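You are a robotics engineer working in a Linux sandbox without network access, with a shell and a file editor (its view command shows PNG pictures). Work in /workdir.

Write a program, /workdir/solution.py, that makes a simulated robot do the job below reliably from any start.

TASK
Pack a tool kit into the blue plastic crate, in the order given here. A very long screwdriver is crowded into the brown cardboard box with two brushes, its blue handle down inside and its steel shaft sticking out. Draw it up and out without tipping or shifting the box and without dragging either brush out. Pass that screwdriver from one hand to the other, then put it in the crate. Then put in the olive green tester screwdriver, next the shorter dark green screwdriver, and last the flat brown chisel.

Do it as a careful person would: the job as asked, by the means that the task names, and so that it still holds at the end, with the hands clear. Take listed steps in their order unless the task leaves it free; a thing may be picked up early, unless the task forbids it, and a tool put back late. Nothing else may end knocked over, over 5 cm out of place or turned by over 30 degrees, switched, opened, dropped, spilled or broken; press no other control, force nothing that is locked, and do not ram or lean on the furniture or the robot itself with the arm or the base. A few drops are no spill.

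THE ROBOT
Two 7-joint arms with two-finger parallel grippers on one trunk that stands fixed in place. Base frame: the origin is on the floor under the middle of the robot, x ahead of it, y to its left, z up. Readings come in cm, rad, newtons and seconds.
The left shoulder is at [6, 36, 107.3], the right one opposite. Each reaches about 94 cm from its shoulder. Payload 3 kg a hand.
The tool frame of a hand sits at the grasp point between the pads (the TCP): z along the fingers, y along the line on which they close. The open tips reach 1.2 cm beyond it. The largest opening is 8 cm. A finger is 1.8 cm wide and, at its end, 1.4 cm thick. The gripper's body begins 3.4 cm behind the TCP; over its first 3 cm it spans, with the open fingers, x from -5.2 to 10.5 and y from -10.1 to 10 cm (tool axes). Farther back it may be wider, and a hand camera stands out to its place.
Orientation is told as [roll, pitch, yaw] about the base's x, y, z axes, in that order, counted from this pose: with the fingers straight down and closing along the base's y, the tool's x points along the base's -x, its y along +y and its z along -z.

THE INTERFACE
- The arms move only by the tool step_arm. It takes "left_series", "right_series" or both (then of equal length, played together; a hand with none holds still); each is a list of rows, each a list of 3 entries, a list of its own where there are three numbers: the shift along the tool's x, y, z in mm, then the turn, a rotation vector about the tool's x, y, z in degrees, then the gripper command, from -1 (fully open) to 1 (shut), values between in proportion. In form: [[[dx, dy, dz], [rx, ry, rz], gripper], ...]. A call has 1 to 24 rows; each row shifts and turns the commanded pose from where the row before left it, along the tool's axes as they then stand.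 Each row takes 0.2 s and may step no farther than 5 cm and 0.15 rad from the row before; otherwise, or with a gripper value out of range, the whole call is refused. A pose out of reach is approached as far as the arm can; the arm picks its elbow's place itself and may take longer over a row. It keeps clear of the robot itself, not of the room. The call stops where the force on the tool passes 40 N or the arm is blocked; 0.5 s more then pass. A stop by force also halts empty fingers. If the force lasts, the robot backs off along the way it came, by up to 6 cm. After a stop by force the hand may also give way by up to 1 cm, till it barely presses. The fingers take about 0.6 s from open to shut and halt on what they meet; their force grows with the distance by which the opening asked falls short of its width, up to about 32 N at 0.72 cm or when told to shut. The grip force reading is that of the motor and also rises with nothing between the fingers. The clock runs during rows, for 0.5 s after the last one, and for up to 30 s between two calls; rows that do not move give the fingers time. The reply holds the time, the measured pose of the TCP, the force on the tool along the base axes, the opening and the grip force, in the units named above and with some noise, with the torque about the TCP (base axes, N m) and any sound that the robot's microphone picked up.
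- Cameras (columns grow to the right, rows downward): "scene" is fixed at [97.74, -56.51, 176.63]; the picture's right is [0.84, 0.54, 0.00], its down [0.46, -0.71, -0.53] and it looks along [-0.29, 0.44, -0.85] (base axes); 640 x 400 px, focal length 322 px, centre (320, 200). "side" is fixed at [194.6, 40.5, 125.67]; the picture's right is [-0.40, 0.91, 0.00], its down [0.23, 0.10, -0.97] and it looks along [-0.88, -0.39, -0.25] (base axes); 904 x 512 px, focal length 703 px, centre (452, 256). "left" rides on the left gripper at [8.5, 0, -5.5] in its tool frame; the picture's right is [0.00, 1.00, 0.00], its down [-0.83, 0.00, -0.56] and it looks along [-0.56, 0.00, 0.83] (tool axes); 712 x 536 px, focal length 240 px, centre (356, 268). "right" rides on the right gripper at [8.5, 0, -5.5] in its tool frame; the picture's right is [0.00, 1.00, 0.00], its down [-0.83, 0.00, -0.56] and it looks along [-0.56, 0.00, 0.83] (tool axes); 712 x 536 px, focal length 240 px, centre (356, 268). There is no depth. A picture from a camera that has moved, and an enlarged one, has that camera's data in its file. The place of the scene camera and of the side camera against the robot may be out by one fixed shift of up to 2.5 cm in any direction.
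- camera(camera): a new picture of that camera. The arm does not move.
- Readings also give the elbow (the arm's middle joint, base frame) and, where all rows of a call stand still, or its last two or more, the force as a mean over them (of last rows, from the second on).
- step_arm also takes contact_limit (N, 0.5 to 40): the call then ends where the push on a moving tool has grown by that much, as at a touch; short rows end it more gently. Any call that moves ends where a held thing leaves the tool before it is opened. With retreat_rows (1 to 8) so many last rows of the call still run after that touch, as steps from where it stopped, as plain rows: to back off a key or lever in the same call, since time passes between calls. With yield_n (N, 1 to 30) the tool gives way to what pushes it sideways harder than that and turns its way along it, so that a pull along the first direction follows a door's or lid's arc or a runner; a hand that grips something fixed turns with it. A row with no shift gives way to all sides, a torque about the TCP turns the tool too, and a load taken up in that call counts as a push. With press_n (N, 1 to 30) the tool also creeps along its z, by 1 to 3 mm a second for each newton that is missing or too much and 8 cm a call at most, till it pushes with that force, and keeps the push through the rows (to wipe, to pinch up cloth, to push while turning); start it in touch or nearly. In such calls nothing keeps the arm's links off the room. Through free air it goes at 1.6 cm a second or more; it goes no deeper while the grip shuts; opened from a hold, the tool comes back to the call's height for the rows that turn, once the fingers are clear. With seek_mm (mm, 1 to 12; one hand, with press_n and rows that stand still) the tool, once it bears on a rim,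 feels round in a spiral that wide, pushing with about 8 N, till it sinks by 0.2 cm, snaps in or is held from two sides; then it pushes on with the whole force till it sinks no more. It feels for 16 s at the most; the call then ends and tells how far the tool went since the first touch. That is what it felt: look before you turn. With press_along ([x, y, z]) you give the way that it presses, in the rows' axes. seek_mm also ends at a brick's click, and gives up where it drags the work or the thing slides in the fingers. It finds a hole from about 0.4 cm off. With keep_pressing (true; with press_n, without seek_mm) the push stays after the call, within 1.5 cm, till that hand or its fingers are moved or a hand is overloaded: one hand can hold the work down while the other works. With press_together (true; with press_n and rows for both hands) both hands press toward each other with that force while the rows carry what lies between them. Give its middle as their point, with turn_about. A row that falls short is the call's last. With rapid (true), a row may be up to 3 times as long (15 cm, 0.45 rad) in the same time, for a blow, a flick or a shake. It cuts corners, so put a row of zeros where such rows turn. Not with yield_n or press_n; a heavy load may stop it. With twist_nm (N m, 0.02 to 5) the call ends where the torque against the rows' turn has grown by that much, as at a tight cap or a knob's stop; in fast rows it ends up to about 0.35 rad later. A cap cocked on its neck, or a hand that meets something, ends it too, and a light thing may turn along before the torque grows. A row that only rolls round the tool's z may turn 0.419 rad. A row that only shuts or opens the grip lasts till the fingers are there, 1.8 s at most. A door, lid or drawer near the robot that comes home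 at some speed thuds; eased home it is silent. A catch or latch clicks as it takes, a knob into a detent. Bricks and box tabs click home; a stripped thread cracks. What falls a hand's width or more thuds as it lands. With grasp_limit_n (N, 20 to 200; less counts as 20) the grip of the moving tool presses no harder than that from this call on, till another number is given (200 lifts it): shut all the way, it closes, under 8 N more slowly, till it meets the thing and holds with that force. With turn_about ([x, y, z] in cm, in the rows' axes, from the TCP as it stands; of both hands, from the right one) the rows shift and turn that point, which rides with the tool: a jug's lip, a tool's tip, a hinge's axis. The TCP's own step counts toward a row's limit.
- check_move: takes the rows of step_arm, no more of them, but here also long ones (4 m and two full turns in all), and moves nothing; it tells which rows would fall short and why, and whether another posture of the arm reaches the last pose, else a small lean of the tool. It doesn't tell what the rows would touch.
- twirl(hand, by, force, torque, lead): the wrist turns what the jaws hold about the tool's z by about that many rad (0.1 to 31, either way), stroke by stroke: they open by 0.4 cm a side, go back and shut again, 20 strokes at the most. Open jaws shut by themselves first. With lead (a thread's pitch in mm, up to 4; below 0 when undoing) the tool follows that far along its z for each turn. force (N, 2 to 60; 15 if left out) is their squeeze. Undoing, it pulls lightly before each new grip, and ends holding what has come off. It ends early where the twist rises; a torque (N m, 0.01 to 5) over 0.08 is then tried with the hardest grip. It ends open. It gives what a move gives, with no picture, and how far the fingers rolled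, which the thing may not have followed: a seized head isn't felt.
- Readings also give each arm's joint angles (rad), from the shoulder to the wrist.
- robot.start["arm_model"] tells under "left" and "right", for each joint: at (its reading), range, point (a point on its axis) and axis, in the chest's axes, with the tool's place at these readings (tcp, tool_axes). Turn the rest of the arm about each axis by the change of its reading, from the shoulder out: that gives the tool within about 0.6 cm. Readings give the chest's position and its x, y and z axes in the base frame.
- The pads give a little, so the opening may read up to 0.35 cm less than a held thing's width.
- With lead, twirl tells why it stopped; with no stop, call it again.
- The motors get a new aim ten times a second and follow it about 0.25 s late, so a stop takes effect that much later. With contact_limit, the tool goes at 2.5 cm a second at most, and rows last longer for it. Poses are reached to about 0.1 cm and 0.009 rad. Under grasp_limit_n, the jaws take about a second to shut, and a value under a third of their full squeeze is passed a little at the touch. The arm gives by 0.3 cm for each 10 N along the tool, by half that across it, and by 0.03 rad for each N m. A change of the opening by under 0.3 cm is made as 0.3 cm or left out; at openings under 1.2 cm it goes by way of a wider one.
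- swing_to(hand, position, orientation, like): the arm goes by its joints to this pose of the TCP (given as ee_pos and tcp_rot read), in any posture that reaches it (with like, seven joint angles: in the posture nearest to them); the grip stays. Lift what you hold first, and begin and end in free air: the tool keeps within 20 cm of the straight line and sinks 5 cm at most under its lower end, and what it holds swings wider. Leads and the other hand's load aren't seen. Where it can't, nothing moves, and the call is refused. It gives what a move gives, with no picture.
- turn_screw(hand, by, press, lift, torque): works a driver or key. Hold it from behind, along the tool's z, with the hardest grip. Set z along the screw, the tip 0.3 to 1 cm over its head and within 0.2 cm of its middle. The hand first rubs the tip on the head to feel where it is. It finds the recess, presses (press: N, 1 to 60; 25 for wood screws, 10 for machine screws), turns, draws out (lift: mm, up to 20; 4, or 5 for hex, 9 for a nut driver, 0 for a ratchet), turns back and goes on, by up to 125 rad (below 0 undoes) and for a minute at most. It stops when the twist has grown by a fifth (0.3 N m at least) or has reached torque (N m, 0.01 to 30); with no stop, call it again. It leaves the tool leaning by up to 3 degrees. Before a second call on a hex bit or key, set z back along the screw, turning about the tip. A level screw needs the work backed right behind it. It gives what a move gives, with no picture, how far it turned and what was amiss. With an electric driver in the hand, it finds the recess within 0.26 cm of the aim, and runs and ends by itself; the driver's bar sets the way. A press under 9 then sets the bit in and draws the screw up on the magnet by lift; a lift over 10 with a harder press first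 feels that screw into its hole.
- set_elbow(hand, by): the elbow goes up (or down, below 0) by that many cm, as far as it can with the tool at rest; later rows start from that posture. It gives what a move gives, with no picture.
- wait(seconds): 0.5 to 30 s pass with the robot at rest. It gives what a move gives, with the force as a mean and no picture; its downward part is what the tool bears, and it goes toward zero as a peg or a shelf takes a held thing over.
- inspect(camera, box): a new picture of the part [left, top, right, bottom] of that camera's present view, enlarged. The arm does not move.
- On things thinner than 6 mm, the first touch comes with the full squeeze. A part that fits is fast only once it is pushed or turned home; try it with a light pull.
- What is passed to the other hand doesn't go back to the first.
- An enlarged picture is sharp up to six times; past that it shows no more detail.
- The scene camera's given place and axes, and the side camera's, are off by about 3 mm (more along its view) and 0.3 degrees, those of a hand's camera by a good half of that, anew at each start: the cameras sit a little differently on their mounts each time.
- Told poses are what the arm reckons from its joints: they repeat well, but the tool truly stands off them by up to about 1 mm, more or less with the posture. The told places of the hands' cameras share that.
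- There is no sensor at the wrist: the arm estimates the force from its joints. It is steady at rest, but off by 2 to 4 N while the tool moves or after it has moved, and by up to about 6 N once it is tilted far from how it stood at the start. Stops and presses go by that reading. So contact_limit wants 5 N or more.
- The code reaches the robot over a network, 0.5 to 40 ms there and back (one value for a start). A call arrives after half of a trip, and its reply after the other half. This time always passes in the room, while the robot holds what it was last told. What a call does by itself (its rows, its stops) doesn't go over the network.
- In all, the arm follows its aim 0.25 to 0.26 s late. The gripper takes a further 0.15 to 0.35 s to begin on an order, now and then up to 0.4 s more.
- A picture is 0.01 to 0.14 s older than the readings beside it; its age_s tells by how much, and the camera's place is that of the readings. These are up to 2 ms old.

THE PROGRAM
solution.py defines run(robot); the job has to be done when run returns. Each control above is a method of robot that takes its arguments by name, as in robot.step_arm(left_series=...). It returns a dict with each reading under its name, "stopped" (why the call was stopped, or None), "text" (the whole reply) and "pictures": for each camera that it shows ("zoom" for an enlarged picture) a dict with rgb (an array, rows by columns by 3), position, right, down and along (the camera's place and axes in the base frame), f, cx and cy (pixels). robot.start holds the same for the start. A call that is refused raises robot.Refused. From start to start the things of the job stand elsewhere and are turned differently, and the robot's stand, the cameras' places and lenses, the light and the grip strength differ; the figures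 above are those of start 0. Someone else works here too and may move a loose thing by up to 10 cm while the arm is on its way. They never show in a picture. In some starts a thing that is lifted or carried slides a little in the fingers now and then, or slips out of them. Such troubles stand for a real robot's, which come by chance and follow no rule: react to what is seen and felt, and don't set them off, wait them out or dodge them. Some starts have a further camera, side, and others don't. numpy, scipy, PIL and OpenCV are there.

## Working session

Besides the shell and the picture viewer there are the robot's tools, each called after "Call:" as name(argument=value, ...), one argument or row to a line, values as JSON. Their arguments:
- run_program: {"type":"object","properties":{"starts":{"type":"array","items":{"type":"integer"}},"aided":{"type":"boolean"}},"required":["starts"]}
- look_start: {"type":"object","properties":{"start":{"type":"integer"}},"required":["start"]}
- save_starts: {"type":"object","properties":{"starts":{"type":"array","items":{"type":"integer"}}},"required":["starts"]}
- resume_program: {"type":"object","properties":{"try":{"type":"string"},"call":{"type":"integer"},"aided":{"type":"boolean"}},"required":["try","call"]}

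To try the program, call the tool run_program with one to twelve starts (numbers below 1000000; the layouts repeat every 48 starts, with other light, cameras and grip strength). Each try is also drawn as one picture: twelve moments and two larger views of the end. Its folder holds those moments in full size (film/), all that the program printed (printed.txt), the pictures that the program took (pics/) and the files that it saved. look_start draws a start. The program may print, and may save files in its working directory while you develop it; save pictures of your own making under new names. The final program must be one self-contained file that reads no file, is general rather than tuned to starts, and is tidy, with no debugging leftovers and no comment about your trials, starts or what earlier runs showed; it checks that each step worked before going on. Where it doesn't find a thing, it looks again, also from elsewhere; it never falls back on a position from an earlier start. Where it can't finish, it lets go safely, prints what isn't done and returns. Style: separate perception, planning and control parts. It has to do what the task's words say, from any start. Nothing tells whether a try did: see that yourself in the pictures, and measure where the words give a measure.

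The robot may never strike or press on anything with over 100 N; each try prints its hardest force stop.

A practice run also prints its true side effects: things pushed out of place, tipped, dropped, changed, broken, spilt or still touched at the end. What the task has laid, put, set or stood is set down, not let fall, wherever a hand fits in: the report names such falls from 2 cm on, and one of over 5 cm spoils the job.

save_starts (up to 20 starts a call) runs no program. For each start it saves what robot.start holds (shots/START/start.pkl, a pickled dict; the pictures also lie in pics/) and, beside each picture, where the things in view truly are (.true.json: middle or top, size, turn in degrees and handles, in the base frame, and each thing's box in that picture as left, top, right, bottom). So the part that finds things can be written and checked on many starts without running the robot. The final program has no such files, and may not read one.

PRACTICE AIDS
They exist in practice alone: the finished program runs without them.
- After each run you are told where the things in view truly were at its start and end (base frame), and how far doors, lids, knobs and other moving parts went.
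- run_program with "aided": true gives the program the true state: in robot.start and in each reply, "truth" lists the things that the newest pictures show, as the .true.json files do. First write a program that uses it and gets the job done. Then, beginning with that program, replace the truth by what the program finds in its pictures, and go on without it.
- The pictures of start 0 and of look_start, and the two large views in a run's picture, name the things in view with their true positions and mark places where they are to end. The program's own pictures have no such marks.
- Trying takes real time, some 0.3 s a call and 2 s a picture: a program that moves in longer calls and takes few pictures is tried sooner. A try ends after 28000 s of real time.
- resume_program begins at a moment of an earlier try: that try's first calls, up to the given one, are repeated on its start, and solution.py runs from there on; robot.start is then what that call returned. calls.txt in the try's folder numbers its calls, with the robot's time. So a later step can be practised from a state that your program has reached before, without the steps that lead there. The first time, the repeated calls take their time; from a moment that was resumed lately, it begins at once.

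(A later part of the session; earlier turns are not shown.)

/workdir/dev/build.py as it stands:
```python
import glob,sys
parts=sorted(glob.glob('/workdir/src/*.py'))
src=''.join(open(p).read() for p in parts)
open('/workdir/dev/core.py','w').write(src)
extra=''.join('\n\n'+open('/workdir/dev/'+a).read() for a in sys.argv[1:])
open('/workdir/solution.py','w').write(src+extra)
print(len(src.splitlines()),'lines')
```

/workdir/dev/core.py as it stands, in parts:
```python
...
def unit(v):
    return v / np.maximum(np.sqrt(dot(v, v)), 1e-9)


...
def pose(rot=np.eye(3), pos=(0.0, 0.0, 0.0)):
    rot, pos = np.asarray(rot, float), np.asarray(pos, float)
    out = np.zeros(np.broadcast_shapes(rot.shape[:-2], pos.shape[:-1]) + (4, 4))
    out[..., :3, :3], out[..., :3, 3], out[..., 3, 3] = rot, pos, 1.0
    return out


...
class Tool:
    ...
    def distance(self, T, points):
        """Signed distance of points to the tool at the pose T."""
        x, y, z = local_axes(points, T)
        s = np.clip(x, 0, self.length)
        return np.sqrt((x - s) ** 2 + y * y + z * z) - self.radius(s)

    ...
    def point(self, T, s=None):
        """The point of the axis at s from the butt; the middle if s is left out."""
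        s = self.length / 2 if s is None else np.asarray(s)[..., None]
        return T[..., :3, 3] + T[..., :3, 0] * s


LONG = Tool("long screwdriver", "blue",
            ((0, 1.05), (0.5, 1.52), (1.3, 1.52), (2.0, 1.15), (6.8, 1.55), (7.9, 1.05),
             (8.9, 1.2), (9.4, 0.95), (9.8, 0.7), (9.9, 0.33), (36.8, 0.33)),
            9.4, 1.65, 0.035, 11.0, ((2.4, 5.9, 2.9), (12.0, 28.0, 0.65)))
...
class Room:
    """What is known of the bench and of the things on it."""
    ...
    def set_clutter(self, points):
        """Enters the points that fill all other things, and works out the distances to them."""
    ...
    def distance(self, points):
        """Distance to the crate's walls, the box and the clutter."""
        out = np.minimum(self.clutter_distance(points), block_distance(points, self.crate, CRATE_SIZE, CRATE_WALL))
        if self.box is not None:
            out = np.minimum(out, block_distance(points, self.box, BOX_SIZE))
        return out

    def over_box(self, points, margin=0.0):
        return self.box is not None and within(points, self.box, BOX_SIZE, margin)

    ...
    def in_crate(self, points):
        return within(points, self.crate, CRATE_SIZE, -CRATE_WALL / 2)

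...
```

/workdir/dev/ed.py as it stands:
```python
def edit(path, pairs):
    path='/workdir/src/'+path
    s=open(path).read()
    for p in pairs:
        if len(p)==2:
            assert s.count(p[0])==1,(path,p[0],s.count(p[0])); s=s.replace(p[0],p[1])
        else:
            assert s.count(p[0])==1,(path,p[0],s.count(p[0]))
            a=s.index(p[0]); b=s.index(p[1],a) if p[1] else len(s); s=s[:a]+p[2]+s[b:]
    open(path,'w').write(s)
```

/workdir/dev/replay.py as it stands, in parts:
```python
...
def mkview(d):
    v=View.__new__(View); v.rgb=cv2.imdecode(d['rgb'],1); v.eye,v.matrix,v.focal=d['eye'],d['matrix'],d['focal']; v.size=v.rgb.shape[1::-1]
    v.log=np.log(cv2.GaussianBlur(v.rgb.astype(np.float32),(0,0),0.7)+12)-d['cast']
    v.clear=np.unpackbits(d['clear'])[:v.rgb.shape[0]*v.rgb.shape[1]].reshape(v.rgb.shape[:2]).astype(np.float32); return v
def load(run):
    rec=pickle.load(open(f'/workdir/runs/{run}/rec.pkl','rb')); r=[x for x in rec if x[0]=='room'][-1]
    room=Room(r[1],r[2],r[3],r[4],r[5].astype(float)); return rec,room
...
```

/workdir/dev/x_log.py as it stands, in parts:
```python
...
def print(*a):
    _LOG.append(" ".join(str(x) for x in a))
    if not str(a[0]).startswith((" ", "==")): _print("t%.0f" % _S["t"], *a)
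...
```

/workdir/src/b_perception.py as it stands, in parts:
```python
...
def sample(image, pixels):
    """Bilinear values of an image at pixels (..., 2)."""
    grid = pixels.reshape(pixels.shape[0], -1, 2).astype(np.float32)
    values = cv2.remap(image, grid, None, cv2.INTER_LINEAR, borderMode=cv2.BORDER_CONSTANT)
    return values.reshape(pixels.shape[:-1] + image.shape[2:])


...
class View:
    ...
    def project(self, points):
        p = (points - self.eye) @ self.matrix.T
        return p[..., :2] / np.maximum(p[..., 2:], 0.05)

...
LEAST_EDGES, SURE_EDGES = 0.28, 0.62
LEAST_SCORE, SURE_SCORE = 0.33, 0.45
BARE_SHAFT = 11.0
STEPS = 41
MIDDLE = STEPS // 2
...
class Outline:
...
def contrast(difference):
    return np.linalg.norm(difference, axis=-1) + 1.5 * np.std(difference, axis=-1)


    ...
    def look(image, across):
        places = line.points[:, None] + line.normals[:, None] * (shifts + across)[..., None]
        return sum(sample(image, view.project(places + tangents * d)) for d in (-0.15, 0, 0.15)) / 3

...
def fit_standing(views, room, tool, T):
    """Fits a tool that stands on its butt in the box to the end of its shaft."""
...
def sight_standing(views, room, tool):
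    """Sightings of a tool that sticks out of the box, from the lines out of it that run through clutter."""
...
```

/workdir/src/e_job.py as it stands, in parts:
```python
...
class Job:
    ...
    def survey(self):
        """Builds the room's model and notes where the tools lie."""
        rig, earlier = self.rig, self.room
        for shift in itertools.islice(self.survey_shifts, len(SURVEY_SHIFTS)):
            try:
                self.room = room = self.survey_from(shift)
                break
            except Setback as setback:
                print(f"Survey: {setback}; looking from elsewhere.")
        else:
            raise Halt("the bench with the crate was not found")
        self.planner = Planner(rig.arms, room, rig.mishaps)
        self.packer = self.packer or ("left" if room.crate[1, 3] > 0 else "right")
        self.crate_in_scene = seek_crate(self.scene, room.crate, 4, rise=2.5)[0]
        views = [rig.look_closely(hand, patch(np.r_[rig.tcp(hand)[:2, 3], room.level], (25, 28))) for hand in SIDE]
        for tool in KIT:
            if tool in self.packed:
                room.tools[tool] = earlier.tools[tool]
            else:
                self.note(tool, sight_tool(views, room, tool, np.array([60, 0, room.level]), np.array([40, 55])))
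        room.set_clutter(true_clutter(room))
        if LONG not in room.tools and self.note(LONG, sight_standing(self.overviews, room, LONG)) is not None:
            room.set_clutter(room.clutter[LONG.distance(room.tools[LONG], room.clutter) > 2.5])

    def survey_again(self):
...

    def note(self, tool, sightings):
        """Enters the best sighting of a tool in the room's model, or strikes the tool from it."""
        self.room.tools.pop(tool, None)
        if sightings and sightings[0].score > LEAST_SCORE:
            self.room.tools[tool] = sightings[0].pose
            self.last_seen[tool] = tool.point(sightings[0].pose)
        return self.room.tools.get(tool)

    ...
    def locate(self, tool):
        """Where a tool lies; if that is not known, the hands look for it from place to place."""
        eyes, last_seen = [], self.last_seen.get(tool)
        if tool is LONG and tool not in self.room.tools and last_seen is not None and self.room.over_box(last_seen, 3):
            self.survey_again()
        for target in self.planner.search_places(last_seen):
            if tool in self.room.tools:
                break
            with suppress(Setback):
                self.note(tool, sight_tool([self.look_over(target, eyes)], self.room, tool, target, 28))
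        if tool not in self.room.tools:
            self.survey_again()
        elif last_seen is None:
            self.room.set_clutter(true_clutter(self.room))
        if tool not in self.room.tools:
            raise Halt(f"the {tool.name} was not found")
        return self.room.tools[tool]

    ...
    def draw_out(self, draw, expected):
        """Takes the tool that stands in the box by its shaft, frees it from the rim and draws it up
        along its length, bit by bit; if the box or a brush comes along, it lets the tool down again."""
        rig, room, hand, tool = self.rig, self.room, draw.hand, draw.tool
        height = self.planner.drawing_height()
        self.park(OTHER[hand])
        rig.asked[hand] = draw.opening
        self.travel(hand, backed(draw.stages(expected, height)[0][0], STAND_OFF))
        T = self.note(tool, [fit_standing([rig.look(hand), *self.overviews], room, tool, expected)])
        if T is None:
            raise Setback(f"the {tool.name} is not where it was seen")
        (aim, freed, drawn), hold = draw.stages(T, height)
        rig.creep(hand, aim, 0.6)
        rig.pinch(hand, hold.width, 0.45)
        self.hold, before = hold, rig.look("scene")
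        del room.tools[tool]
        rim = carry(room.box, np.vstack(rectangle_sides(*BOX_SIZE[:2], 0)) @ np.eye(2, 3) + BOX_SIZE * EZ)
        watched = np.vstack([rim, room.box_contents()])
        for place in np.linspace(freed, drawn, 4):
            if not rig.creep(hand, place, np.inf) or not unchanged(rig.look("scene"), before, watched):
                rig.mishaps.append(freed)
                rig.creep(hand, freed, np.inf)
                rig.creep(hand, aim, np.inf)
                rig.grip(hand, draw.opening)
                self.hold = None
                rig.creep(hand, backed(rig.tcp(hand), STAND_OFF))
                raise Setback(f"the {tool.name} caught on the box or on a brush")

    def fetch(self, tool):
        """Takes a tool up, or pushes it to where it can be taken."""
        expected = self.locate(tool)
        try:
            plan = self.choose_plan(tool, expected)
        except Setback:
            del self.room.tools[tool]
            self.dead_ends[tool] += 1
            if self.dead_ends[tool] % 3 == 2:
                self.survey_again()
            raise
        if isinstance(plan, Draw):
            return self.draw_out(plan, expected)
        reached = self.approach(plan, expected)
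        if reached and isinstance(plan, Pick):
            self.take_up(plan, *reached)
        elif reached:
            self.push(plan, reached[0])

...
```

```bash
cd /workdir && cat > dev/t_stand.py <<'EOF'
from replay import *
import os
def ground(views, T):
    out=[]
    for v in views:
        shaft = LONG.point(T, np.linspace(LONG.length-BARE_SHAFT, LONG.length - 0.6, 12))
        across = 0.7 * unit(np.cross(T[:3, 0], shaft - v.eye))
        px=v.project(np.array([shaft - across, shaft + across]))
        left, right = sample(v.log, px)
        ok=(sample(v.clear,px)>0.99).all(0)
        out.append(round(float(np.median(contrast(left - right)[ok])),2) if ok.sum()>3 else None)
    return out
for run in sorted(glob.glob('/workdir/runs/0[34]*')):
    if not os.path.exists(run+'/rec.pkl'): continue
    if not any(l.startswith('  standing') for l in open(run+'/log.txt')): continue
    rec,room=load(os.path.basename(run))
    for r in rec:
        if r[0]=='room': room=Room(r[1],r[2],r[3],r[4],r[5].astype(float))
        if r[0]=='standing':
            views=[mkview(d) for d in r[1]]
            ss=sight_standing(views,room,LONG) if len(views)==4 else [fit_standing(views,room,LONG,r[2])]
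            for s in ss[:3]:
                print(os.path.basename(run),len(views),'score %.2f'%s.score,LONG.point(s.pose),s.pose[:3,0],'true',r[3] and r[3][0],ground(views,s.pose))
EOF
timeout 550 dev/py dev/t_stand.py
```

```text
033_start10 4 score 0.68 [77.09 -4.28 92.77] [-0.41  0.05  0.91] true [77.5, -4.5, 92.7] [0.09, 0.04, 0.1, 1.71]
033_start10 4 score 0.68 [77.14 -4.19 92.75] [-0.41  0.04  0.91] true [77.5, -4.5, 92.7] [0.1, 0.05, 0.1, 1.7]
033_start10 4 score 0.68 [77.29 -4.98 92.6 ] [-0.42  0.11  0.9 ] true [77.5, -4.5, 92.7] [0.1, 0.06, 0.09, 1.29]
033_start10 5 score 0.67 [77.33 -4.71 92.64] [-0.42  0.09  0.9 ] true [77.5, -4.5, 92.7] [0.09, 0.1, 0.06, 0.11, 1.46]
033_start16 4 score 0.77 [81.96 -2.59 94.1 ] [-0.01 -0.07  1.  ] true [82.2, -2.5, 93.8] [0.14, None, None, 0.03]
033_start16 4 score 0.77 [81.94 -2.65 94.1 ] [-0.01 -0.06  1.  ] true [82.2, -2.5, 93.8] [0.15, None, None, 0.03]
033_start16 4 score 0.76 [81.97 -2.66 94.11] [-0.01 -0.06  1.  ] true [82.2, -2.5, 93.8] [0.15, None, None, 0.03]
033_start16 5 score 0.73 [81.92 -2.43 94.09] [-0.   -0.08  1.  ] true [82.2, -2.5, 93.8] [0.12, 0.12, None, None, 0.04]
033_start20 4 score 0.56 [ 78.04 -18.79  92.52] [-0.22  0.31  0.92] true [77.9, -18.6, 92.9] [1.47, 1.21, 0.84, 0.09]
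033_start20 4 score 0.56 [ 78.2  -19.16  92.34] [-0.23  0.34  0.91] true [77.9, -18.6, 92.9] [1.47, 1.02, 0.77, 0.09]
033_start20 4 score 0.56 [ 78.11 -18.85  92.48] [-0.23  0.32  0.92] true [77.9, -18.6, 92.9] [1.52, 1.09, 0.86, 0.09]
033_start20 5 score 0.58 [ 78.13 -18.75  92.51] [-0.23  0.31  0.92] true [77.9, -18.6, 92.9] [0.09, 1.82, 1.31, 0.91, 0.08]
033_start29 4 score 0.59 [ 86.9  -16.97  92.42] [-0.35  0.23  0.91] true [86.3, -16.4, 93.1] [0.65, 0.25, 0.24, 0.35]
033_start29 4 score 0.59 [ 86.64 -16.69  92.64] [-0.33  0.21  0.92] true [86.3, -16.4, 93.1] [0.92, 0.3, 0.23, 0.33]
033_start29 4 score 0.58 [ 86.5  -16.55  92.74] [-0.32  0.2   0.92] true [86.3, -16.4, 93.1] [0.78, 0.39, 0.17, 0.33]
033_start29 5 score 0.62 [ 86.48 -16.58  92.77] [-0.32  0.2   0.93] true [86.3, -16.4, 93.1] [0.08, 0.52, 0.59, 0.15, 0.37]
045_start1041 4 score 0.31 [107.1  -16.05  87.62] [0.08 0.78 0.62] true [96.6, 25.2, 77.2] [None, 0.41, None, 0.82]
045_start1041 4 score 0.31 [108.32 -10.38  89.87] [0.16 0.65 0.74] true [96.6, 25.2, 77.2] [0.72, 0.33, 0.45, 0.09]
045_start1041 4 score 0.31 [106.44 -15.51  87.87] [0.14 0.76 0.64] true [96.6, 25.2, 77.2] [None, 0.32, None, 0.42]
045_start1041 4 score 0.45 [106.5  -13.26  89.4 ] [0.09 0.69 0.72] true [96.6, 25.2, 77.2] [0.19, 0.12, 0.16, None]
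045_start1041 4 score 0.44 [106.59 -12.31  89.77] [0.16 0.65 0.74] true [96.6, 25.2, 77.2] [0.09, 0.06, 0.07, None]
045_start1041 4 score 0.44 [106.82 -12.3   90.04] [-0.01  0.66  0.76] true [96.6, 25.2, 77.2] [0.16, 0.12, 0.16, None]
045_start1041 4 score 0.38 [106.12 -18.5   86.89] [0.15 0.79 0.6 ] true [96.6, 25.2, 77.2] [None, 0.22, 0.09, 1.79]
045_start1041 4 score 0.35 [107.53 -16.28  87.75] [0.07 0.76 0.65] true [96.6, 25.2, 77.2] [None, 0.17, 0.17, 1.88]
045_start1041 4 score 0.35 [105.81 -18.38  86.94] [0.17 0.78 0.6 ] true [96.6, 25.2, 77.2] [None, 0.23, 0.16, 1.7]
045_start1041 4 score 0.34 [107.65 -12.97  88.55] [0.06 0.73 0.68] true [96.6, 25.2, 77.2] [None, 0.41, 0.29, 0.1]
045_start1041 4 score 0.33 [107.18 -11.39  89.3 ] [0.22 0.66 0.72] true [96.6, 25.2, 77.2] [0.62, 0.46, 0.51, 0.07]
045_start1041 4 score 0.31 [106.63 -16.12  87.72] [0.09 0.77 0.63] true [96.6, 25.2, 77.2] [None, 0.4, None, 0.86]
045_start1041 4 score 0.44 [106.85 -12.99  89.3 ] [0.19 0.67 0.72] true [96.6, 25.2, 77.2] [0.21, 0.12, 0.13, None]
045_start1041 4 score 0.44 [107.86 -12.48  89.56] [0.13 0.67 0.73] true [96.6, 25.2, 77.2] [0.1, 0.09, 0.09, None]
045_start1041 4 score 0.43 [107.06 -12.7   89.43] [0.18 0.67 0.72] true [96.6, 25.2, 77.2] [0.1, 0.11, 0.07, None]
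045_start1041 4 score 0.38 [106.1  -18.52  86.9 ] [0.17 0.79 0.59] true [96.6, 25.2, 77.2] [None, 0.34, 0.17, 1.82]
045_start1041 4 score 0.38 [107.16 -16.43  87.34] [0.2  0.77 0.61] true [96.6, 25.2, 77.2] [0.07, 0.3, 0.07, 1.86]
045_start1041 4 score 0.38 [107.54 -16.43  87.72] [0.08 0.77 0.63] true [96.6, 25.2, 77.2] [None, 0.22, 0.1, 1.91]
045_start1041 4 score 0.34 [107.42 -14.33  88.08] [0.13 0.74 0.66] true [96.6, 25.2, 77.2] [None, 0.47, 0.7, 0.16]
045_start1041 4 score 0.33 [106.42 -17.51  87.12] [0.09 0.79 0.6 ] true [96.6, 25.2, 77.2] [None, None, None, 0.72]
045_start1041 4 score 0.32 [106.77 -17.21  87.1 ] [0.09 0.79 0.6 ] true [96.6, 25.2, 77.2] [None, None, None, 0.76]
045_start1041 4 score 0.47 [105.97 -12.8   89.7 ] [0.17 0.67 0.73] true [96.6, 25.2, 77.2] [0.19, 0.11, 0.17, None]
045_start1041 4 score 0.46 [106.29 -12.93  89.73] [0.1  0.68 0.73] true [96.6, 25.2, 77.2] [0.17, 0.14, 0.11, None]
045_start1041 4 score 0.44 [106.54 -12.55  89.78] [0.16 0.67 0.73] true [96.6, 25.2, 77.2] [0.11, 0.1, 0.11, None]
```

```bash
cd /workdir && cat > /tmp/e1.py <<'EOF'
from ed import edit
edit('b_perception.py', [
("LEAST_SCORE, SURE_SCORE = 0.33, 0.45\n", "LEAST_SCORE, SURE_SCORE = 0.33, 0.45\nLEAST_STANDING_SCORE = 0.52\n"),
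])
edit('e_job.py', [
("""        if LONG not in room.tools and self.note(LONG, sight_standing(self.overviews, room, LONG)) is not None:
            room.set_clutter(room.clutter[LONG.distance(room.tools[LONG], room.clutter) > 2.5])
""",
"""        if LONG not in room.tools and (LONG not in self.last_seen or self.seen_at_box(LONG)):
            T = self.note(LONG, sight_standing(self.overviews, room, LONG), LEAST_STANDING_SCORE)
            if T is not None:
                room.set_clutter(room.clutter[LONG.distance(T, room.clutter) > 2.5])

    def seen_at_box(self, tool):
        return tool in self.last_seen and self.room.over_box(self.last_seen[tool], 3)
"""),
("""    def note(self, tool, sightings):
""", """    def note(self, tool, sightings, least_score=LEAST_SCORE):
"""),
("sightings[0].score > LEAST_SCORE:", "sightings[0].score > least_score:"),
("""        if tool is LONG and tool not in self.room.tools and last_seen is not None and self.room.over_box(last_seen, 3):
""", """        if tool is LONG and tool not in self.room.tools and self.seen_at_box(tool):
"""),
("""        T = self.note(tool, [fit_standing([rig.look(hand), *self.overviews], room, tool, expected)])
""", """        sighting = fit_standing([rig.look(hand), *self.overviews], room, tool, expected)
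        T = self.note(tool, [sighting], LEAST_STANDING_SCORE)
"""),
("""            if self.dead_ends[tool] % 3 == 2:
""", """            if self.dead_ends[tool] == 2 and not self.room.in_crate(tool.point(expected)):
"""),
])
EOF
dev/py /tmp/e1.py && python3 dev/build.py x_log.py && cat src/d_control.py
```

```text
2426 lines


# =============================================================================
# Control
# =============================================================================

class Rig:
    """Moves the arms, works the grippers and takes pictures; keeps the newest readings."""
    MOST_ROWS = 24
    TOUCH = 7.0

    def __init__(self, robot):
        self.robot, self.reading = robot, robot.start
        chest = pose(np.array(robot.start["chest axes"]).T, robot.start["chest position"])
        self.arms = {hand: Arm(hand, robot.start["arm_model"][hand], chest) for hand in SIDE}
        self.asked = {hand: FULL_OPENING for hand in SIDE}
        self.mishaps = []
        self.casts = dict.fromkeys((*SIDE, "scene"), 0.0)
        self.casts = {camera: colour_cast(self.view(camera, robot.start)) for camera in self.casts}
        self.first_views = {camera: self.view(camera, robot.start) for camera in self.casts}
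        self.first_poses = {hand: self.tcp(hand) for hand in SIDE}

    def tcp(self, hand):
        rot = Rotation.from_euler("xyz", self.reading[hand + "_tcp_rot"]).as_matrix()
        return pose(rot @ FINGERS_DOWN, self.reading[hand + "_ee_pos"])

    def opening(self, hand):
        return self.reading[hand + "_gripper_width"]

    def body(self, hand):
        return self.arms[hand].body(self.tcp(hand), self.opening(hand))

    def view(self, camera, reply):
        """A camera's picture in a reply, with the robot masked out."""
        pictures = reply["pictures"]
        view = View(pictures["zoom" if "zoom" in pictures else camera], self.casts[camera])
        for hand in SIDE:
            if hand == camera:
                view.blank_hand(self.tcp(hand), self.opening(hand))
            else:
                view.blank_balls(view.clear, self.body(hand) + (0, 0, 0, 0 if camera in SIDE else 2))
        return view

    def look(self, camera):
        return self.view(camera, self.robot.camera(camera=camera))

    def look_closely(self, hand, points):
        """A view from a hand's camera, enlarged to show the given points."""
        first, since = self.first_views[hand], self.first_poses[hand] @ inverse(self.tcp(hand))
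        size = np.array(first.size)
        pixels = np.clip(first.project(carry(since, points)), 0, size)
        extent = size * np.clip((np.ptp(pixels, axis=0) / size).max(), 0.17, 0.95)
        corner = np.clip((pixels.min(0) + pixels.max(0) - extent) / 2, 0, size - extent)
        box = np.r_[corner, corner + extent].astype(int).tolist()
        return self.view(hand, self.robot.inspect(camera=hand, box=box))

    def rows(self, hand, poses):
        """The rows that lead a hand from the first of the poses through the others."""
        steps = inverse(poses[:-1]) @ poses[1:]
        turns = Rotation.from_matrix(steps[:, :3, :3]).as_rotvec(degrees=True)
        grip = 1 - 2 * self.asked[hand] / FULL_OPENING
        return [[(10 * step[:3, 3]).tolist(), turn.tolist(), grip] for step, turn in zip(steps, turns)]

    def leg(self, hand, goal):
        """Coordinates of the hand as it stands and of a goal, less than a half turn apart."""
        start, goal = coordinates(self.tcp(hand)), coordinates(goal)
        goal[5] = start[5] + wrap(goal[5] - start[5])
        return start, goal

    def command(self, control, **arguments):
        """Calls a control of the robot and tells why it was stopped, if it was."""
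        try:
            self.reading = control(**arguments)
        except self.robot.Refused as refusal:
            raise Setback(f"a move was refused: {refusal}") from refusal
        return self.reading["stopped"]

    def send(self, series, **limits):
        return self.command(self.robot.step_arm, **{hand + "_series": rows for hand, rows in series.items()}, **limits)

    def settle(self):
        """Lets the arms come fully to rest."""
        self.command(self.robot.wait, seconds=0.5)

    def stray(self, hand):
        """How far an elbow is from where the arm's model has it."""
        return np.linalg.norm(self.body(hand)[Arm.ELBOW, :3] - self.reading[hand + "_elbow"])

    def lift_elbow(self, hand):
        if self.stray(hand) > 6:
            with suppress(Setback):
                self.command(self.robot.set_elbow, hand=hand, by=30)

    def unwind(self, hand):
        """Rolls a hand to the middle of its last joint's range."""
        model = self.robot.start["arm_model"][hand]
        way = np.sign(np.dot(model["axis"][6], model["tool_axes"][2]))
        by = way * (np.mean(model["range"][6]) - self.reading[hand + "_joint angles"][6])
        self.glide({hand: self.tcp(hand) @ pose(spin(EZ, by))})

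    def resume_posture(self, hand):
        """Takes an arm by its joints to the kind of posture that it started in; the hand ends where it is."""
        like = [*self.robot.start[hand + "_joint angles"][:6], self.reading[hand + "_joint angles"][6]]
        self.command(self.robot.swing_to, hand=hand, position=self.reading[hand + "_ee_pos"],
                     orientation=self.reading[hand + "_tcp_rot"], like=like)

    def glide(self, goals, pace=1.0):
        """Takes one hand or both straight to their goals, easing in and out."""
        while True:
            legs = {hand: self.leg(hand, goal) for hand, goal in goals.items()}
            need = max(np.max(leg_size(*leg) / (3.0, 0.095)) for leg in legs.values()) / pace + 1
            parts = int(np.ceil(need / self.MOST_ROWS))
            t = np.linspace(0, 1, int(np.ceil(need / parts)) + 1)[:, None]
            poses = {hand: from_coordinates(a + (b - a) * t * t * (3 - 2 * t) / parts) for hand, (a, b) in legs.items()}
            stopped = self.send({hand: self.rows(hand, poses[hand]) for hand in goals})
            if stopped:
                raise Setback(f"a move was stopped: {stopped}")
            for hand in goals:
                distance, angle = gap(self.tcp(hand), poses[hand][-1])
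                if distance > 1.5 or angle > 0.12:
                    raise Setback(f"the {hand} hand fell short")
            if parts == 1:
                return

    def feel(self, hand, goal, step=0.5):
        """Takes a hand slowly toward a goal; tells why it stopped on the way, if it did."""
        a, b = self.leg(hand, goal)
        count = np.clip(np.ceil(np.max(leg_size(a, b) / (step, 0.05))), 1, self.MOST_ROWS)
        poses = from_coordinates(np.linspace(a, b, int(count) + 1))
        opening = self.opening(hand)
        stopped = self.send({hand: self.rows(hand, poses)}, contact_limit=self.TOUCH)
        if self.opening(hand) < 0.75 * opening and not self.asked[hand]:
            raise Setback(f"the {hand} hand lost what it held")
        return stopped

    def creep(self, hand, goal, tolerance=0.25):
        """Takes a hand slowly to a goal and tells whether it got there. A touch that holds it up
        twice running, farther from the goal than the tolerance, is a setback."""
        for _ in range(4):
            before = gap(self.tcp(hand), goal)[0]
            stopped = self.feel(hand, goal)
            left = gap(self.tcp(hand), goal)[0]
            if left < (0.25 if stopped else 0.5):
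                return True
            if before - left < 0.5:
                break
        if left > tolerance:
            self.mishaps.append(goal)
            raise Setback(f"the {hand} hand was held up {left:.1f} cm short")
        return False

    def touch_down(self, hand, goal, early=0.0):
        """Brings a hand down to where it should touch; tells how much higher it did, or None."""
        if self.creep(hand, shifted(goal, 0.9 * EZ), early) and not self.feel(hand, shifted(goal, -1.5 * EZ), 0.1):
            return None
        return self.tcp(hand)[2, 3] - goal[2, 3]

    def pinch(self, hand, width, tolerance):
        """Shuts the fingers on a thing of a known width. They stop short at first, so as not to
        squeeze something thinner; if the width is wrong, they open again and that is a setback."""
        opening = self.asked[hand]
        for stage in (max(width - 0.8, 0), 0):
            self.grip(hand, stage)
            found = self.opening(hand)
            if not -0.45 < found - width < tolerance + 2 * (stage > 0):
                self.grip(hand, opening)
                raise Setback(f"the {hand} hand closed to {found:.1f} cm, not to {width:.1f} cm")

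    def grip(self, hand, opening):
        self.asked[hand] = float(np.clip(opening, 0, FULL_OPENING))
        self.send({hand: self.rows(hand, np.array([self.tcp(hand)] * 2))})
```

```bash
cd /workdir && sed -n 1,330p src/c_planning.py
```

```text
# =============================================================================
# Planning
# =============================================================================

LEAST_SLACK = 0.25
SKIM = 0.1
STAND_OFF = 11.0
LIFT = 3.5
RELEASE_GAP = 1.6
SWING = 0.2
NUDGE_GAP = 0.9


def patch(centre, half):
    """The corners of a level patch round a point."""
    return corners(centre - np.r_[half, 0], centre + np.r_[half, 0])


def least(balls, distances):
    return (distances - balls[..., 3]).min(-1)


def separation(a, b):
    """The least gap between two sets of balls."""
    a, b = a.astype(np.float32), b.astype(np.float32)
    squares = dot(a[..., :3], a[..., :3]) + np.swapaxes(dot(b[..., :3], b[..., :3]), -1, -2)
    squares -= 2 * a[..., :3] @ np.swapaxes(b[..., :3], -1, -2)
    return (np.sqrt(np.abs(squares)) - a[..., 3:] - b[..., None, :, 3]).min((-1, -2))


def backed(T, by):
    """A hand's pose drawn back along its fingers."""
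    return shifted(T, -T[..., :3, 2] * by)


def run_up(T):
    """Poses on the straight way by which a hand comes to a pose along its fingers, or leaves it."""
    return np.stack([backed(T, by) for by in np.linspace(0, STAND_OFF, 5)])


def lean(T):
    return np.arccos(np.clip(-T[..., 2, 2], -1, 1))


def effort_of(start, goals):
    """A small cost for how far a hand has to go and to turn."""
    cosine = ((start[:3, :3] * goals[..., :3, :3]).sum((-1, -2)) - 1) / 2
    return 0.015 * np.linalg.norm(goals[..., :3, 3] - start[:3, 3], axis=-1) + 0.3 * np.arccos(np.clip(cosine, -1, 1))


def strain(*slacks):
    """A cost for each row of slacks that grows as one runs out; over 100 once one has."""
    slacks = np.column_stack(slacks)
    short = np.maximum(LEAST_SLACK - slacks, 0)
    return (3 * np.exp(-np.maximum(slacks, 0) / 0.6) + 10 * short).sum(1) + 100 * short.any(1)


def optimise(cost, bounds, rng, effort=1.0, hints=()):
    """The cheapest parameters that a random search within the bounds finds, and their cost.
    Hints are parameters that are worth trying."""
    low, high = np.array(bounds, float).T

    def costs(rows):
        return np.concatenate([cost(part.T) for part in np.array_split(rows, 1 + len(rows) // 300)])

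    pool = np.clip(np.vstack([rng.uniform(low, high, (int(1500 * effort), len(low))), *hints]), low, high)
    price = costs(pool)
    for spread, lines in ((0.15, 40), (0.1, 28), (0.07, 20), (0.05, 14), (0.03, 10), (0.03, 6), (0.015, 4), (0.008, 3)):
        kept = np.argsort(price)[:int(lines * effort + 0.5)]
        steps = rng.normal(0, spread, (len(kept), 400 // lines, len(low))) * (high - low)
        steps *= rng.random(steps.shape) < 0.6
        steps[:, 0] = 0
        tried = np.clip(pool[kept, None] + steps, low, high)
        prices = costs(tried.reshape(-1, len(low))).reshape(len(kept), -1)
        pool, price = tried[np.arange(len(kept)), prices.argmin(1)], prices.min(1)
    return pool[price.argmin()], price.min()


def cheapest_path(lengths, least_strains, strain_of, most_checks=250):
    """The cheapest chain of legs from point 0 to point 1, or None. The true strain of a leg,
    strain_of(i, j), is worked out only once the leg looks worth taking."""
    prices, known = lengths + least_strains + 0.3, np.zeros(lengths.shape, bool)
    while True:
        usable = (prices < 100) & (known | (known.sum() < 2 * most_checks))
        following = csgraph.dijkstra(prices * usable, indices=1, return_predecessors=True)[1]
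        if following[0] < 0:
            return None
        path = [0]
        while path[-1] != 1:
            path.append(following[path[-1]])
        unknown = [(i, j) for i, j in zip(path, path[1:]) if not known[i, j]]
        if not unknown:
            return path
        for i, j in unknown:
            prices[i, j] = prices[j, i] = lengths[i, j] + strain_of(i, j)
            known[i, j] = known[j, i] = True


def square_grip(s, flip, pitch):
    """The pose of a tool in a hand that holds it at s, pitched about the line of closing."""
    rot = spin(EY, pitch) @ spin(EZ, np.pi * (flip > 0)) @ FINGERS_DOWN
    return inverse(pose(rot, np.multiply.outer(s, EX)))


@dataclass
class Pick:
    """A way to take a lying tool: the place along it, and the hand's flip, pitch and skew."""
    hand: str
    tool: Tool
    way: np.ndarray
    relay: bool = False     # whether the tool is only to be laid where it can be taken better

    @property
    def opening(self):
        width, skew = self.tool.grip_near(self.way[0])[1], np.abs(self.way[3])
        return np.minimum((width + 2 * PAD_HALF_WIDTH * np.sin(skew)) / np.cos(skew) + 2.6, FULL_OPENING)

    def grasp(self, T, floor):
        """The hand's pose on the tool that lies at T, and the hold that it gives."""
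        s, flip, pitch, skew = self.way
        s = self.tool.grip_near(s)[0]
        rot = spin(EY, pitch) @ spin(EZ, np.pi * (flip > 0)) @ FINGERS_DOWN
        pos = self.tool.point(T, s)
        pos[..., 2] = floor + SKIM + fingertip_depth(rot, 0)
        grip = inverse(pose(spin(EZ, heading(T)) @ rot, pos)) @ T
        return pose(spin(EZ, heading(T) + skew) @ rot, pos), Hold(self.hand, self.tool, grip)

    def aim(self, T, floor):
        return self.grasp(T, floor)[0]


@dataclass
class Nudge:
    """A way to push a lying tool with one open finger: the place along it (beyond it for its ends),
    the side, the push's veer and length, and the hand's yaw, pitch and roll."""
    hand: str
    tool: Tool
    way: np.ndarray
    opening = FULL_OPENING

    def stroke(self, T, floor):
        """The hand's pose beside the tool that lies at T, the point that it pushes, and the push."""
        place, side, veer, length, yaw, pitch, roll = self.way
        s = np.clip(place, 0, self.tool.length)
        endwise = s != place
        inward = np.where(endwise, np.pi * (place > s), -np.copysign(np.pi / 2, side))
        normal, way = (spin(EZ, heading(T) + inward + turn)[..., 0] for turn in (0, veer))
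        point = self.tool.point(T, s)
        finger = (point - normal * (PAD_HALF_WIDTH + ~endwise * self.tool.radius(s))[..., None] - NUDGE_GAP * way
                  + spin(EZ, heading(T))[:, 1] * (0.35 * side * endwise)[..., None])
        rot = spin(EZ, heading(T) + yaw) @ spin(EY, pitch) @ spin(EX, roll) @ FINGERS_DOWN
        to_middle = rot[..., 1] * np.copysign((FULL_OPENING + PAD_THICKNESS) / 2, rot[..., 2, 1:2])
        pos = finger + to_middle - 0.6 * rot[..., 2]
        pos[..., 2] = floor + SKIM + fingertip_depth(rot, FULL_OPENING)
        return pose(rot, pos), point, way * (length * np.where(endwise, 0.6, 1) + NUDGE_GAP)[..., None]

    def aim(self, T, floor):
        return self.stroke(T, floor)[0]

    def outcome(self, T, share=1.0):
        """Where the tool that lies at T should be after a share of the push."""
        _, point, push = self.stroke(T, 0.0)
        return self.tool.pushed(T, point, share * (push - NUDGE_GAP * unit(push)))


@dataclass
class Draw:
    """A way to draw a standing tool out of the box: the place along it, the hand's flip, pitch and roll
    round it, and the two turns about its butt that free it from the rim."""
    hand: str
    tool: Tool
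    way: np.ndarray
    opening = 4.5

    def stages(self, T, height):
        """The hand's poses with the tool as it stands at T, freed, and drawn up to a height; and the hold."""
        s, flip, pitch, roll, *turns = self.way
        hold = Hold(self.hand, self.tool, square_grip(s, flip, pitch))
        freed = T @ pose(spin(np.stack([0 * roll, *turns], -1)))
        drawn = shifted(freed, freed[..., :3, 0] * (height - T[2, 3]) / freed[..., 2, :1])
        in_tool = pose(spin(EX, roll)) @ inverse(hold.grip)
        return np.stack([stage @ in_tool for stage in (T, freed, drawn)]), hold


@dataclass
class Berth:
    """Where a hand lets go of a tool, how far above that it comes in, and the gap left under it."""
    tcp: np.ndarray
    rise: float
    gap: float


class Planner:
    """Chooses grasps, places and routes that the arms can reach without touching anything."""

    def __init__(self, arms, room, mishaps=()):
        self.arms, self.room, self.mishaps = arms, room, mishaps
        self.rng = np.random.default_rng(0)
        self.stowings = defaultdict(list)   # for each tool, the grips and berths in the crate found so far

    def search(self, cost, bounds, what, hints=()):
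        for effort in (1.0, 3.0):
            best, price = optimise(cost, bounds, self.rng, effort, hints)
            if price < 100:
                return best, price
        raise Setback(f"there is no clear way to {what}")

    def wariness(self, tcp):
        """A cost for poses that are like those at which a hand was held up."""
        return sum(6 * np.exp(-effort_of(T, tcp) / 0.12) for T in self.mishaps)

    def clearance(self, balls):
        return least(balls, self.room.distance(balls[..., :3]))

    def tool_clearance(self, balls, but):
        return least(balls, self.room.tool_distance(balls[..., :3], but))

    def litter(self, balls):
        """How likely bits too low to be seen lie by the balls, from 0 to 1; they lie round the clutter."""
        return np.exp(-np.maximum(least(balls, self.room.clutter_distance(balls[..., :3])), 0) / 8)

    def sweep(self, before, after):
        """A cost for dragging balls over the bench toward the clutter, where bits may lie in their way."""
        near, nearer = (self.litter(balls[..., None, :]) for balls in (before, after))
        lengths = np.linalg.norm(after - before, axis=-1)
        return (lengths * (0.05 + np.maximum(3 * nearer - 2 * near, 0.3 * near))).max(-1)

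    def headroom(self, balls):
        return least(balls, balls[..., 2] - self.room.floor(balls[..., :3]))

    def slacks(self, hand, poses, opening):
        """What a hand has to spare at each of the poses: in reach, in roll, in the wrist,
        between hand or arm and what stands about, and between palm and bench."""
        arm, limits = self.arms[hand].posture(poses)
        body = place_balls(poses, hand_balls(opening))
        free = [self.clearance(body), self.clearance(arm), self.headroom(body[..., FINGERS:, :]) - 0.6]
        return np.concatenate([limits, np.stack(free, -1)], -1)

    # ---- picking up ---------------------------------------------------------

    def pick_bounds(self, tool):
        return [(tool.grips[0][0], tool.grips[-1][1]), (-1, 1), (-0.75, 0.75), (-0.9, 0.9)]

    def pick_cost(self, pick, T):
        tcp, hold = pick.grasp(T, self.room.floor(pick.tool.point(T)))
        poses = np.stack([*run_up(tcp), shifted(tcp, EZ * LIFT)])
        body = place_balls(tcp, hand_balls(pick.opening))
        lying, squared = place_balls(T, pick.tool.balls()), hold.balls(tcp)
        room_to_turn = self.clearance(squared) + max(1.5 - self.clearance(lying), 0)
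        room_to_turn += np.clip(LEAST_SLACK - room_to_turn, 0, 1.0)
        cost = strain(self.slacks(pick.hand, poses, pick.opening).min(0), self.tool_clearance(body, pick.tool),
                      self.tool_clearance(body[:, FINGERS:], None), room_to_turn)
        skew = np.abs(pick.way[3])
        cost += skew * hold.lever * (0.4 + 0.1 * hold.lever * self.litter(squared)) + 8 * skew ** 2
        return cost + 1.5 * lean(tcp) ** 2 + pick.tool.imbalance(hold.place) + self.wariness(tcp), hold

    def adapt(self, plan, expected, seen):
        """The pose of the tool for a pick or a nudge to aim at: the seen one, or one a little toward
        the expected one if that keeps the hand clear. None if the plan no longer suits."""
        tool, single = plan.tool, replace(plan, way=plan.way[:, None])
        floor = self.room.floor(tool.point(seen))
        distance, angle = gap(plan.aim(seen, floor), plan.aim(expected, floor))
        shift, turn = tool.point(expected) - tool.point(seen), wrap(heading(expected) - heading(seen))
        for share in (0, 0.35, 0.7, 1):
            T = tool.lying_at(tool.point(seen) + share * shift, heading(seen) + share * turn, floor)
            cost = self.pick_cost(single, T)[0] if isinstance(plan, Pick) else self.nudge_cost(single, T)
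            if cost[0] < 100 and distance < 2.0 and angle < 0.25 and share * distance < 0.6:
                return T
        return None

    def pick(self, hand, tool, T, bounds=(), sequel=lambda hold, rest: 0.0):
        """The best way to take a tool, counting the cost of what the hold is then used for."""
        def cost(p):
            price, hold = self.pick_cost(Pick(hand, tool, p[:4]), T)
            return price + sequel(hold, p[4:])

        best, price = self.search(cost, self.pick_bounds(tool) + list(bounds), f"take the {tool.name}")
        return Pick(hand, tool, best[:4]), price

    def relay(self, hand, tool, T, taker):
        """The best way to take a tool only to lay it where the taker can take it better, and its cost."""
        pick, price = self.pick(hand, tool, T, self.REST_BOUNDS, lambda hold, p: self.rest_cost(hold, p, taker))
        return replace(pick, relay=True), price + 1 + 0.2 * tool.length

    # ---- drawing a tool out of the box --------------------------------------

    def drawing_height(self):
        """The height at which a tool's butt is clear of the box and of what sticks out of it."""
        return self.room.box_contents()[:, 2].max(initial=self.room.level + BOX_SIZE[2]) + 3

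    def draw(self, hand, tool, T, bounds, sequel):
        """The best way to draw a tool out, with the widest passage for its handle between rim and brushes."""
        def cost(p):
            poses, hold = Draw(hand, tool, p[:6]).stages(T, height)
            passage = tool.point(poses[1] @ hold.grip, np.arange(tool.handle, tool.length - 8)[:, None])
            free = np.minimum(room.clutter_distance(passage), block_distance(passage, room.box, BOX_SIZE, BOX_WALL))
            poses = np.stack([*poses, *run_up(poses[0])[1:]])
            price = strain(self.slacks(hand, poses, Draw.opening).min(0),
                           self.tool_clearance(place_balls(poses[[0, 3]], HAND[FINGERS:]), None).min(0))
            price += 8 * np.exp(tool.radius(tool.handle / 2) - free.min(0)) + 20 * (p[4] ** 2 + p[5] ** 2)
            return price + 0.2 * tool.imbalance(p[0]) + self.wariness(poses[1]) + sequel(hold, p[6:])

        room, height = self.room, self.drawing_height()
        ways = [tool.grips[-1][:2], (-1, 1), (-0.75, 0.75), (-np.pi, np.pi), (-0.3, 0.3), (-0.3, 0.3)]
        return Draw(hand, tool, self.search(cost, ways + list(bounds), f"draw the {tool.name} out")[0][:6])

    # ---- pushing a tool out into the open -----------------------------------

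    def openness(self, points, tool):
        """How much room a hand has round points of a tool."""
        free = np.minimum(self.room.distance(points + 3 * EZ), 3 * self.room.tool_distance(points, tool))
        return np.minimum(free, 11)

    def nudge_cost(self, nudge, T):
        tool = nudge.tool
        start, _, push = nudge.stroke(T, self.room.floor(tool.point(T)))
        poses = np.stack([*run_up(start), *run_up(shifted(start, push)), shifted(start, push / 2)])
        bodies = place_balls(poses, hand_balls(nudge.opening))
        stages = np.stack([nudge.outcome(T, share) for share in (0, 0.5, 1)])
        lying, halfway, pushed = place_balls(stages, tool.balls())
        ahead, swept = place_balls(shifted(stages[0], push), tool.balls()), np.concatenate([halfway, pushed], -2)
        places = tool.grip_near(tool.balance * np.array([[0.4], [1.1], [1.5], [1.9]]))[0]
        before, after = (self.openness(tool.point(stage, places), tool) for stage in stages[::2])
        gain = (after - before).max(0)
        cost = strain(self.slacks(nudge.hand, poses, nudge.opening).min(0) + (0, 0, 0, 0, 0, 0.3),
                      self.tool_clearance(bodies, tool).min(0), self.tool_clearance(bodies[:3], None).min(0),
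                      self.clearance(ahead) - np.minimum(self.clearance(lying), 0), self.clearance(swept) + 3,
                      self.tool_clearance(swept, tool) + 0.5, self.room.inland(swept).min(-1) / 2 - 0.5, gain - 0.5)
```

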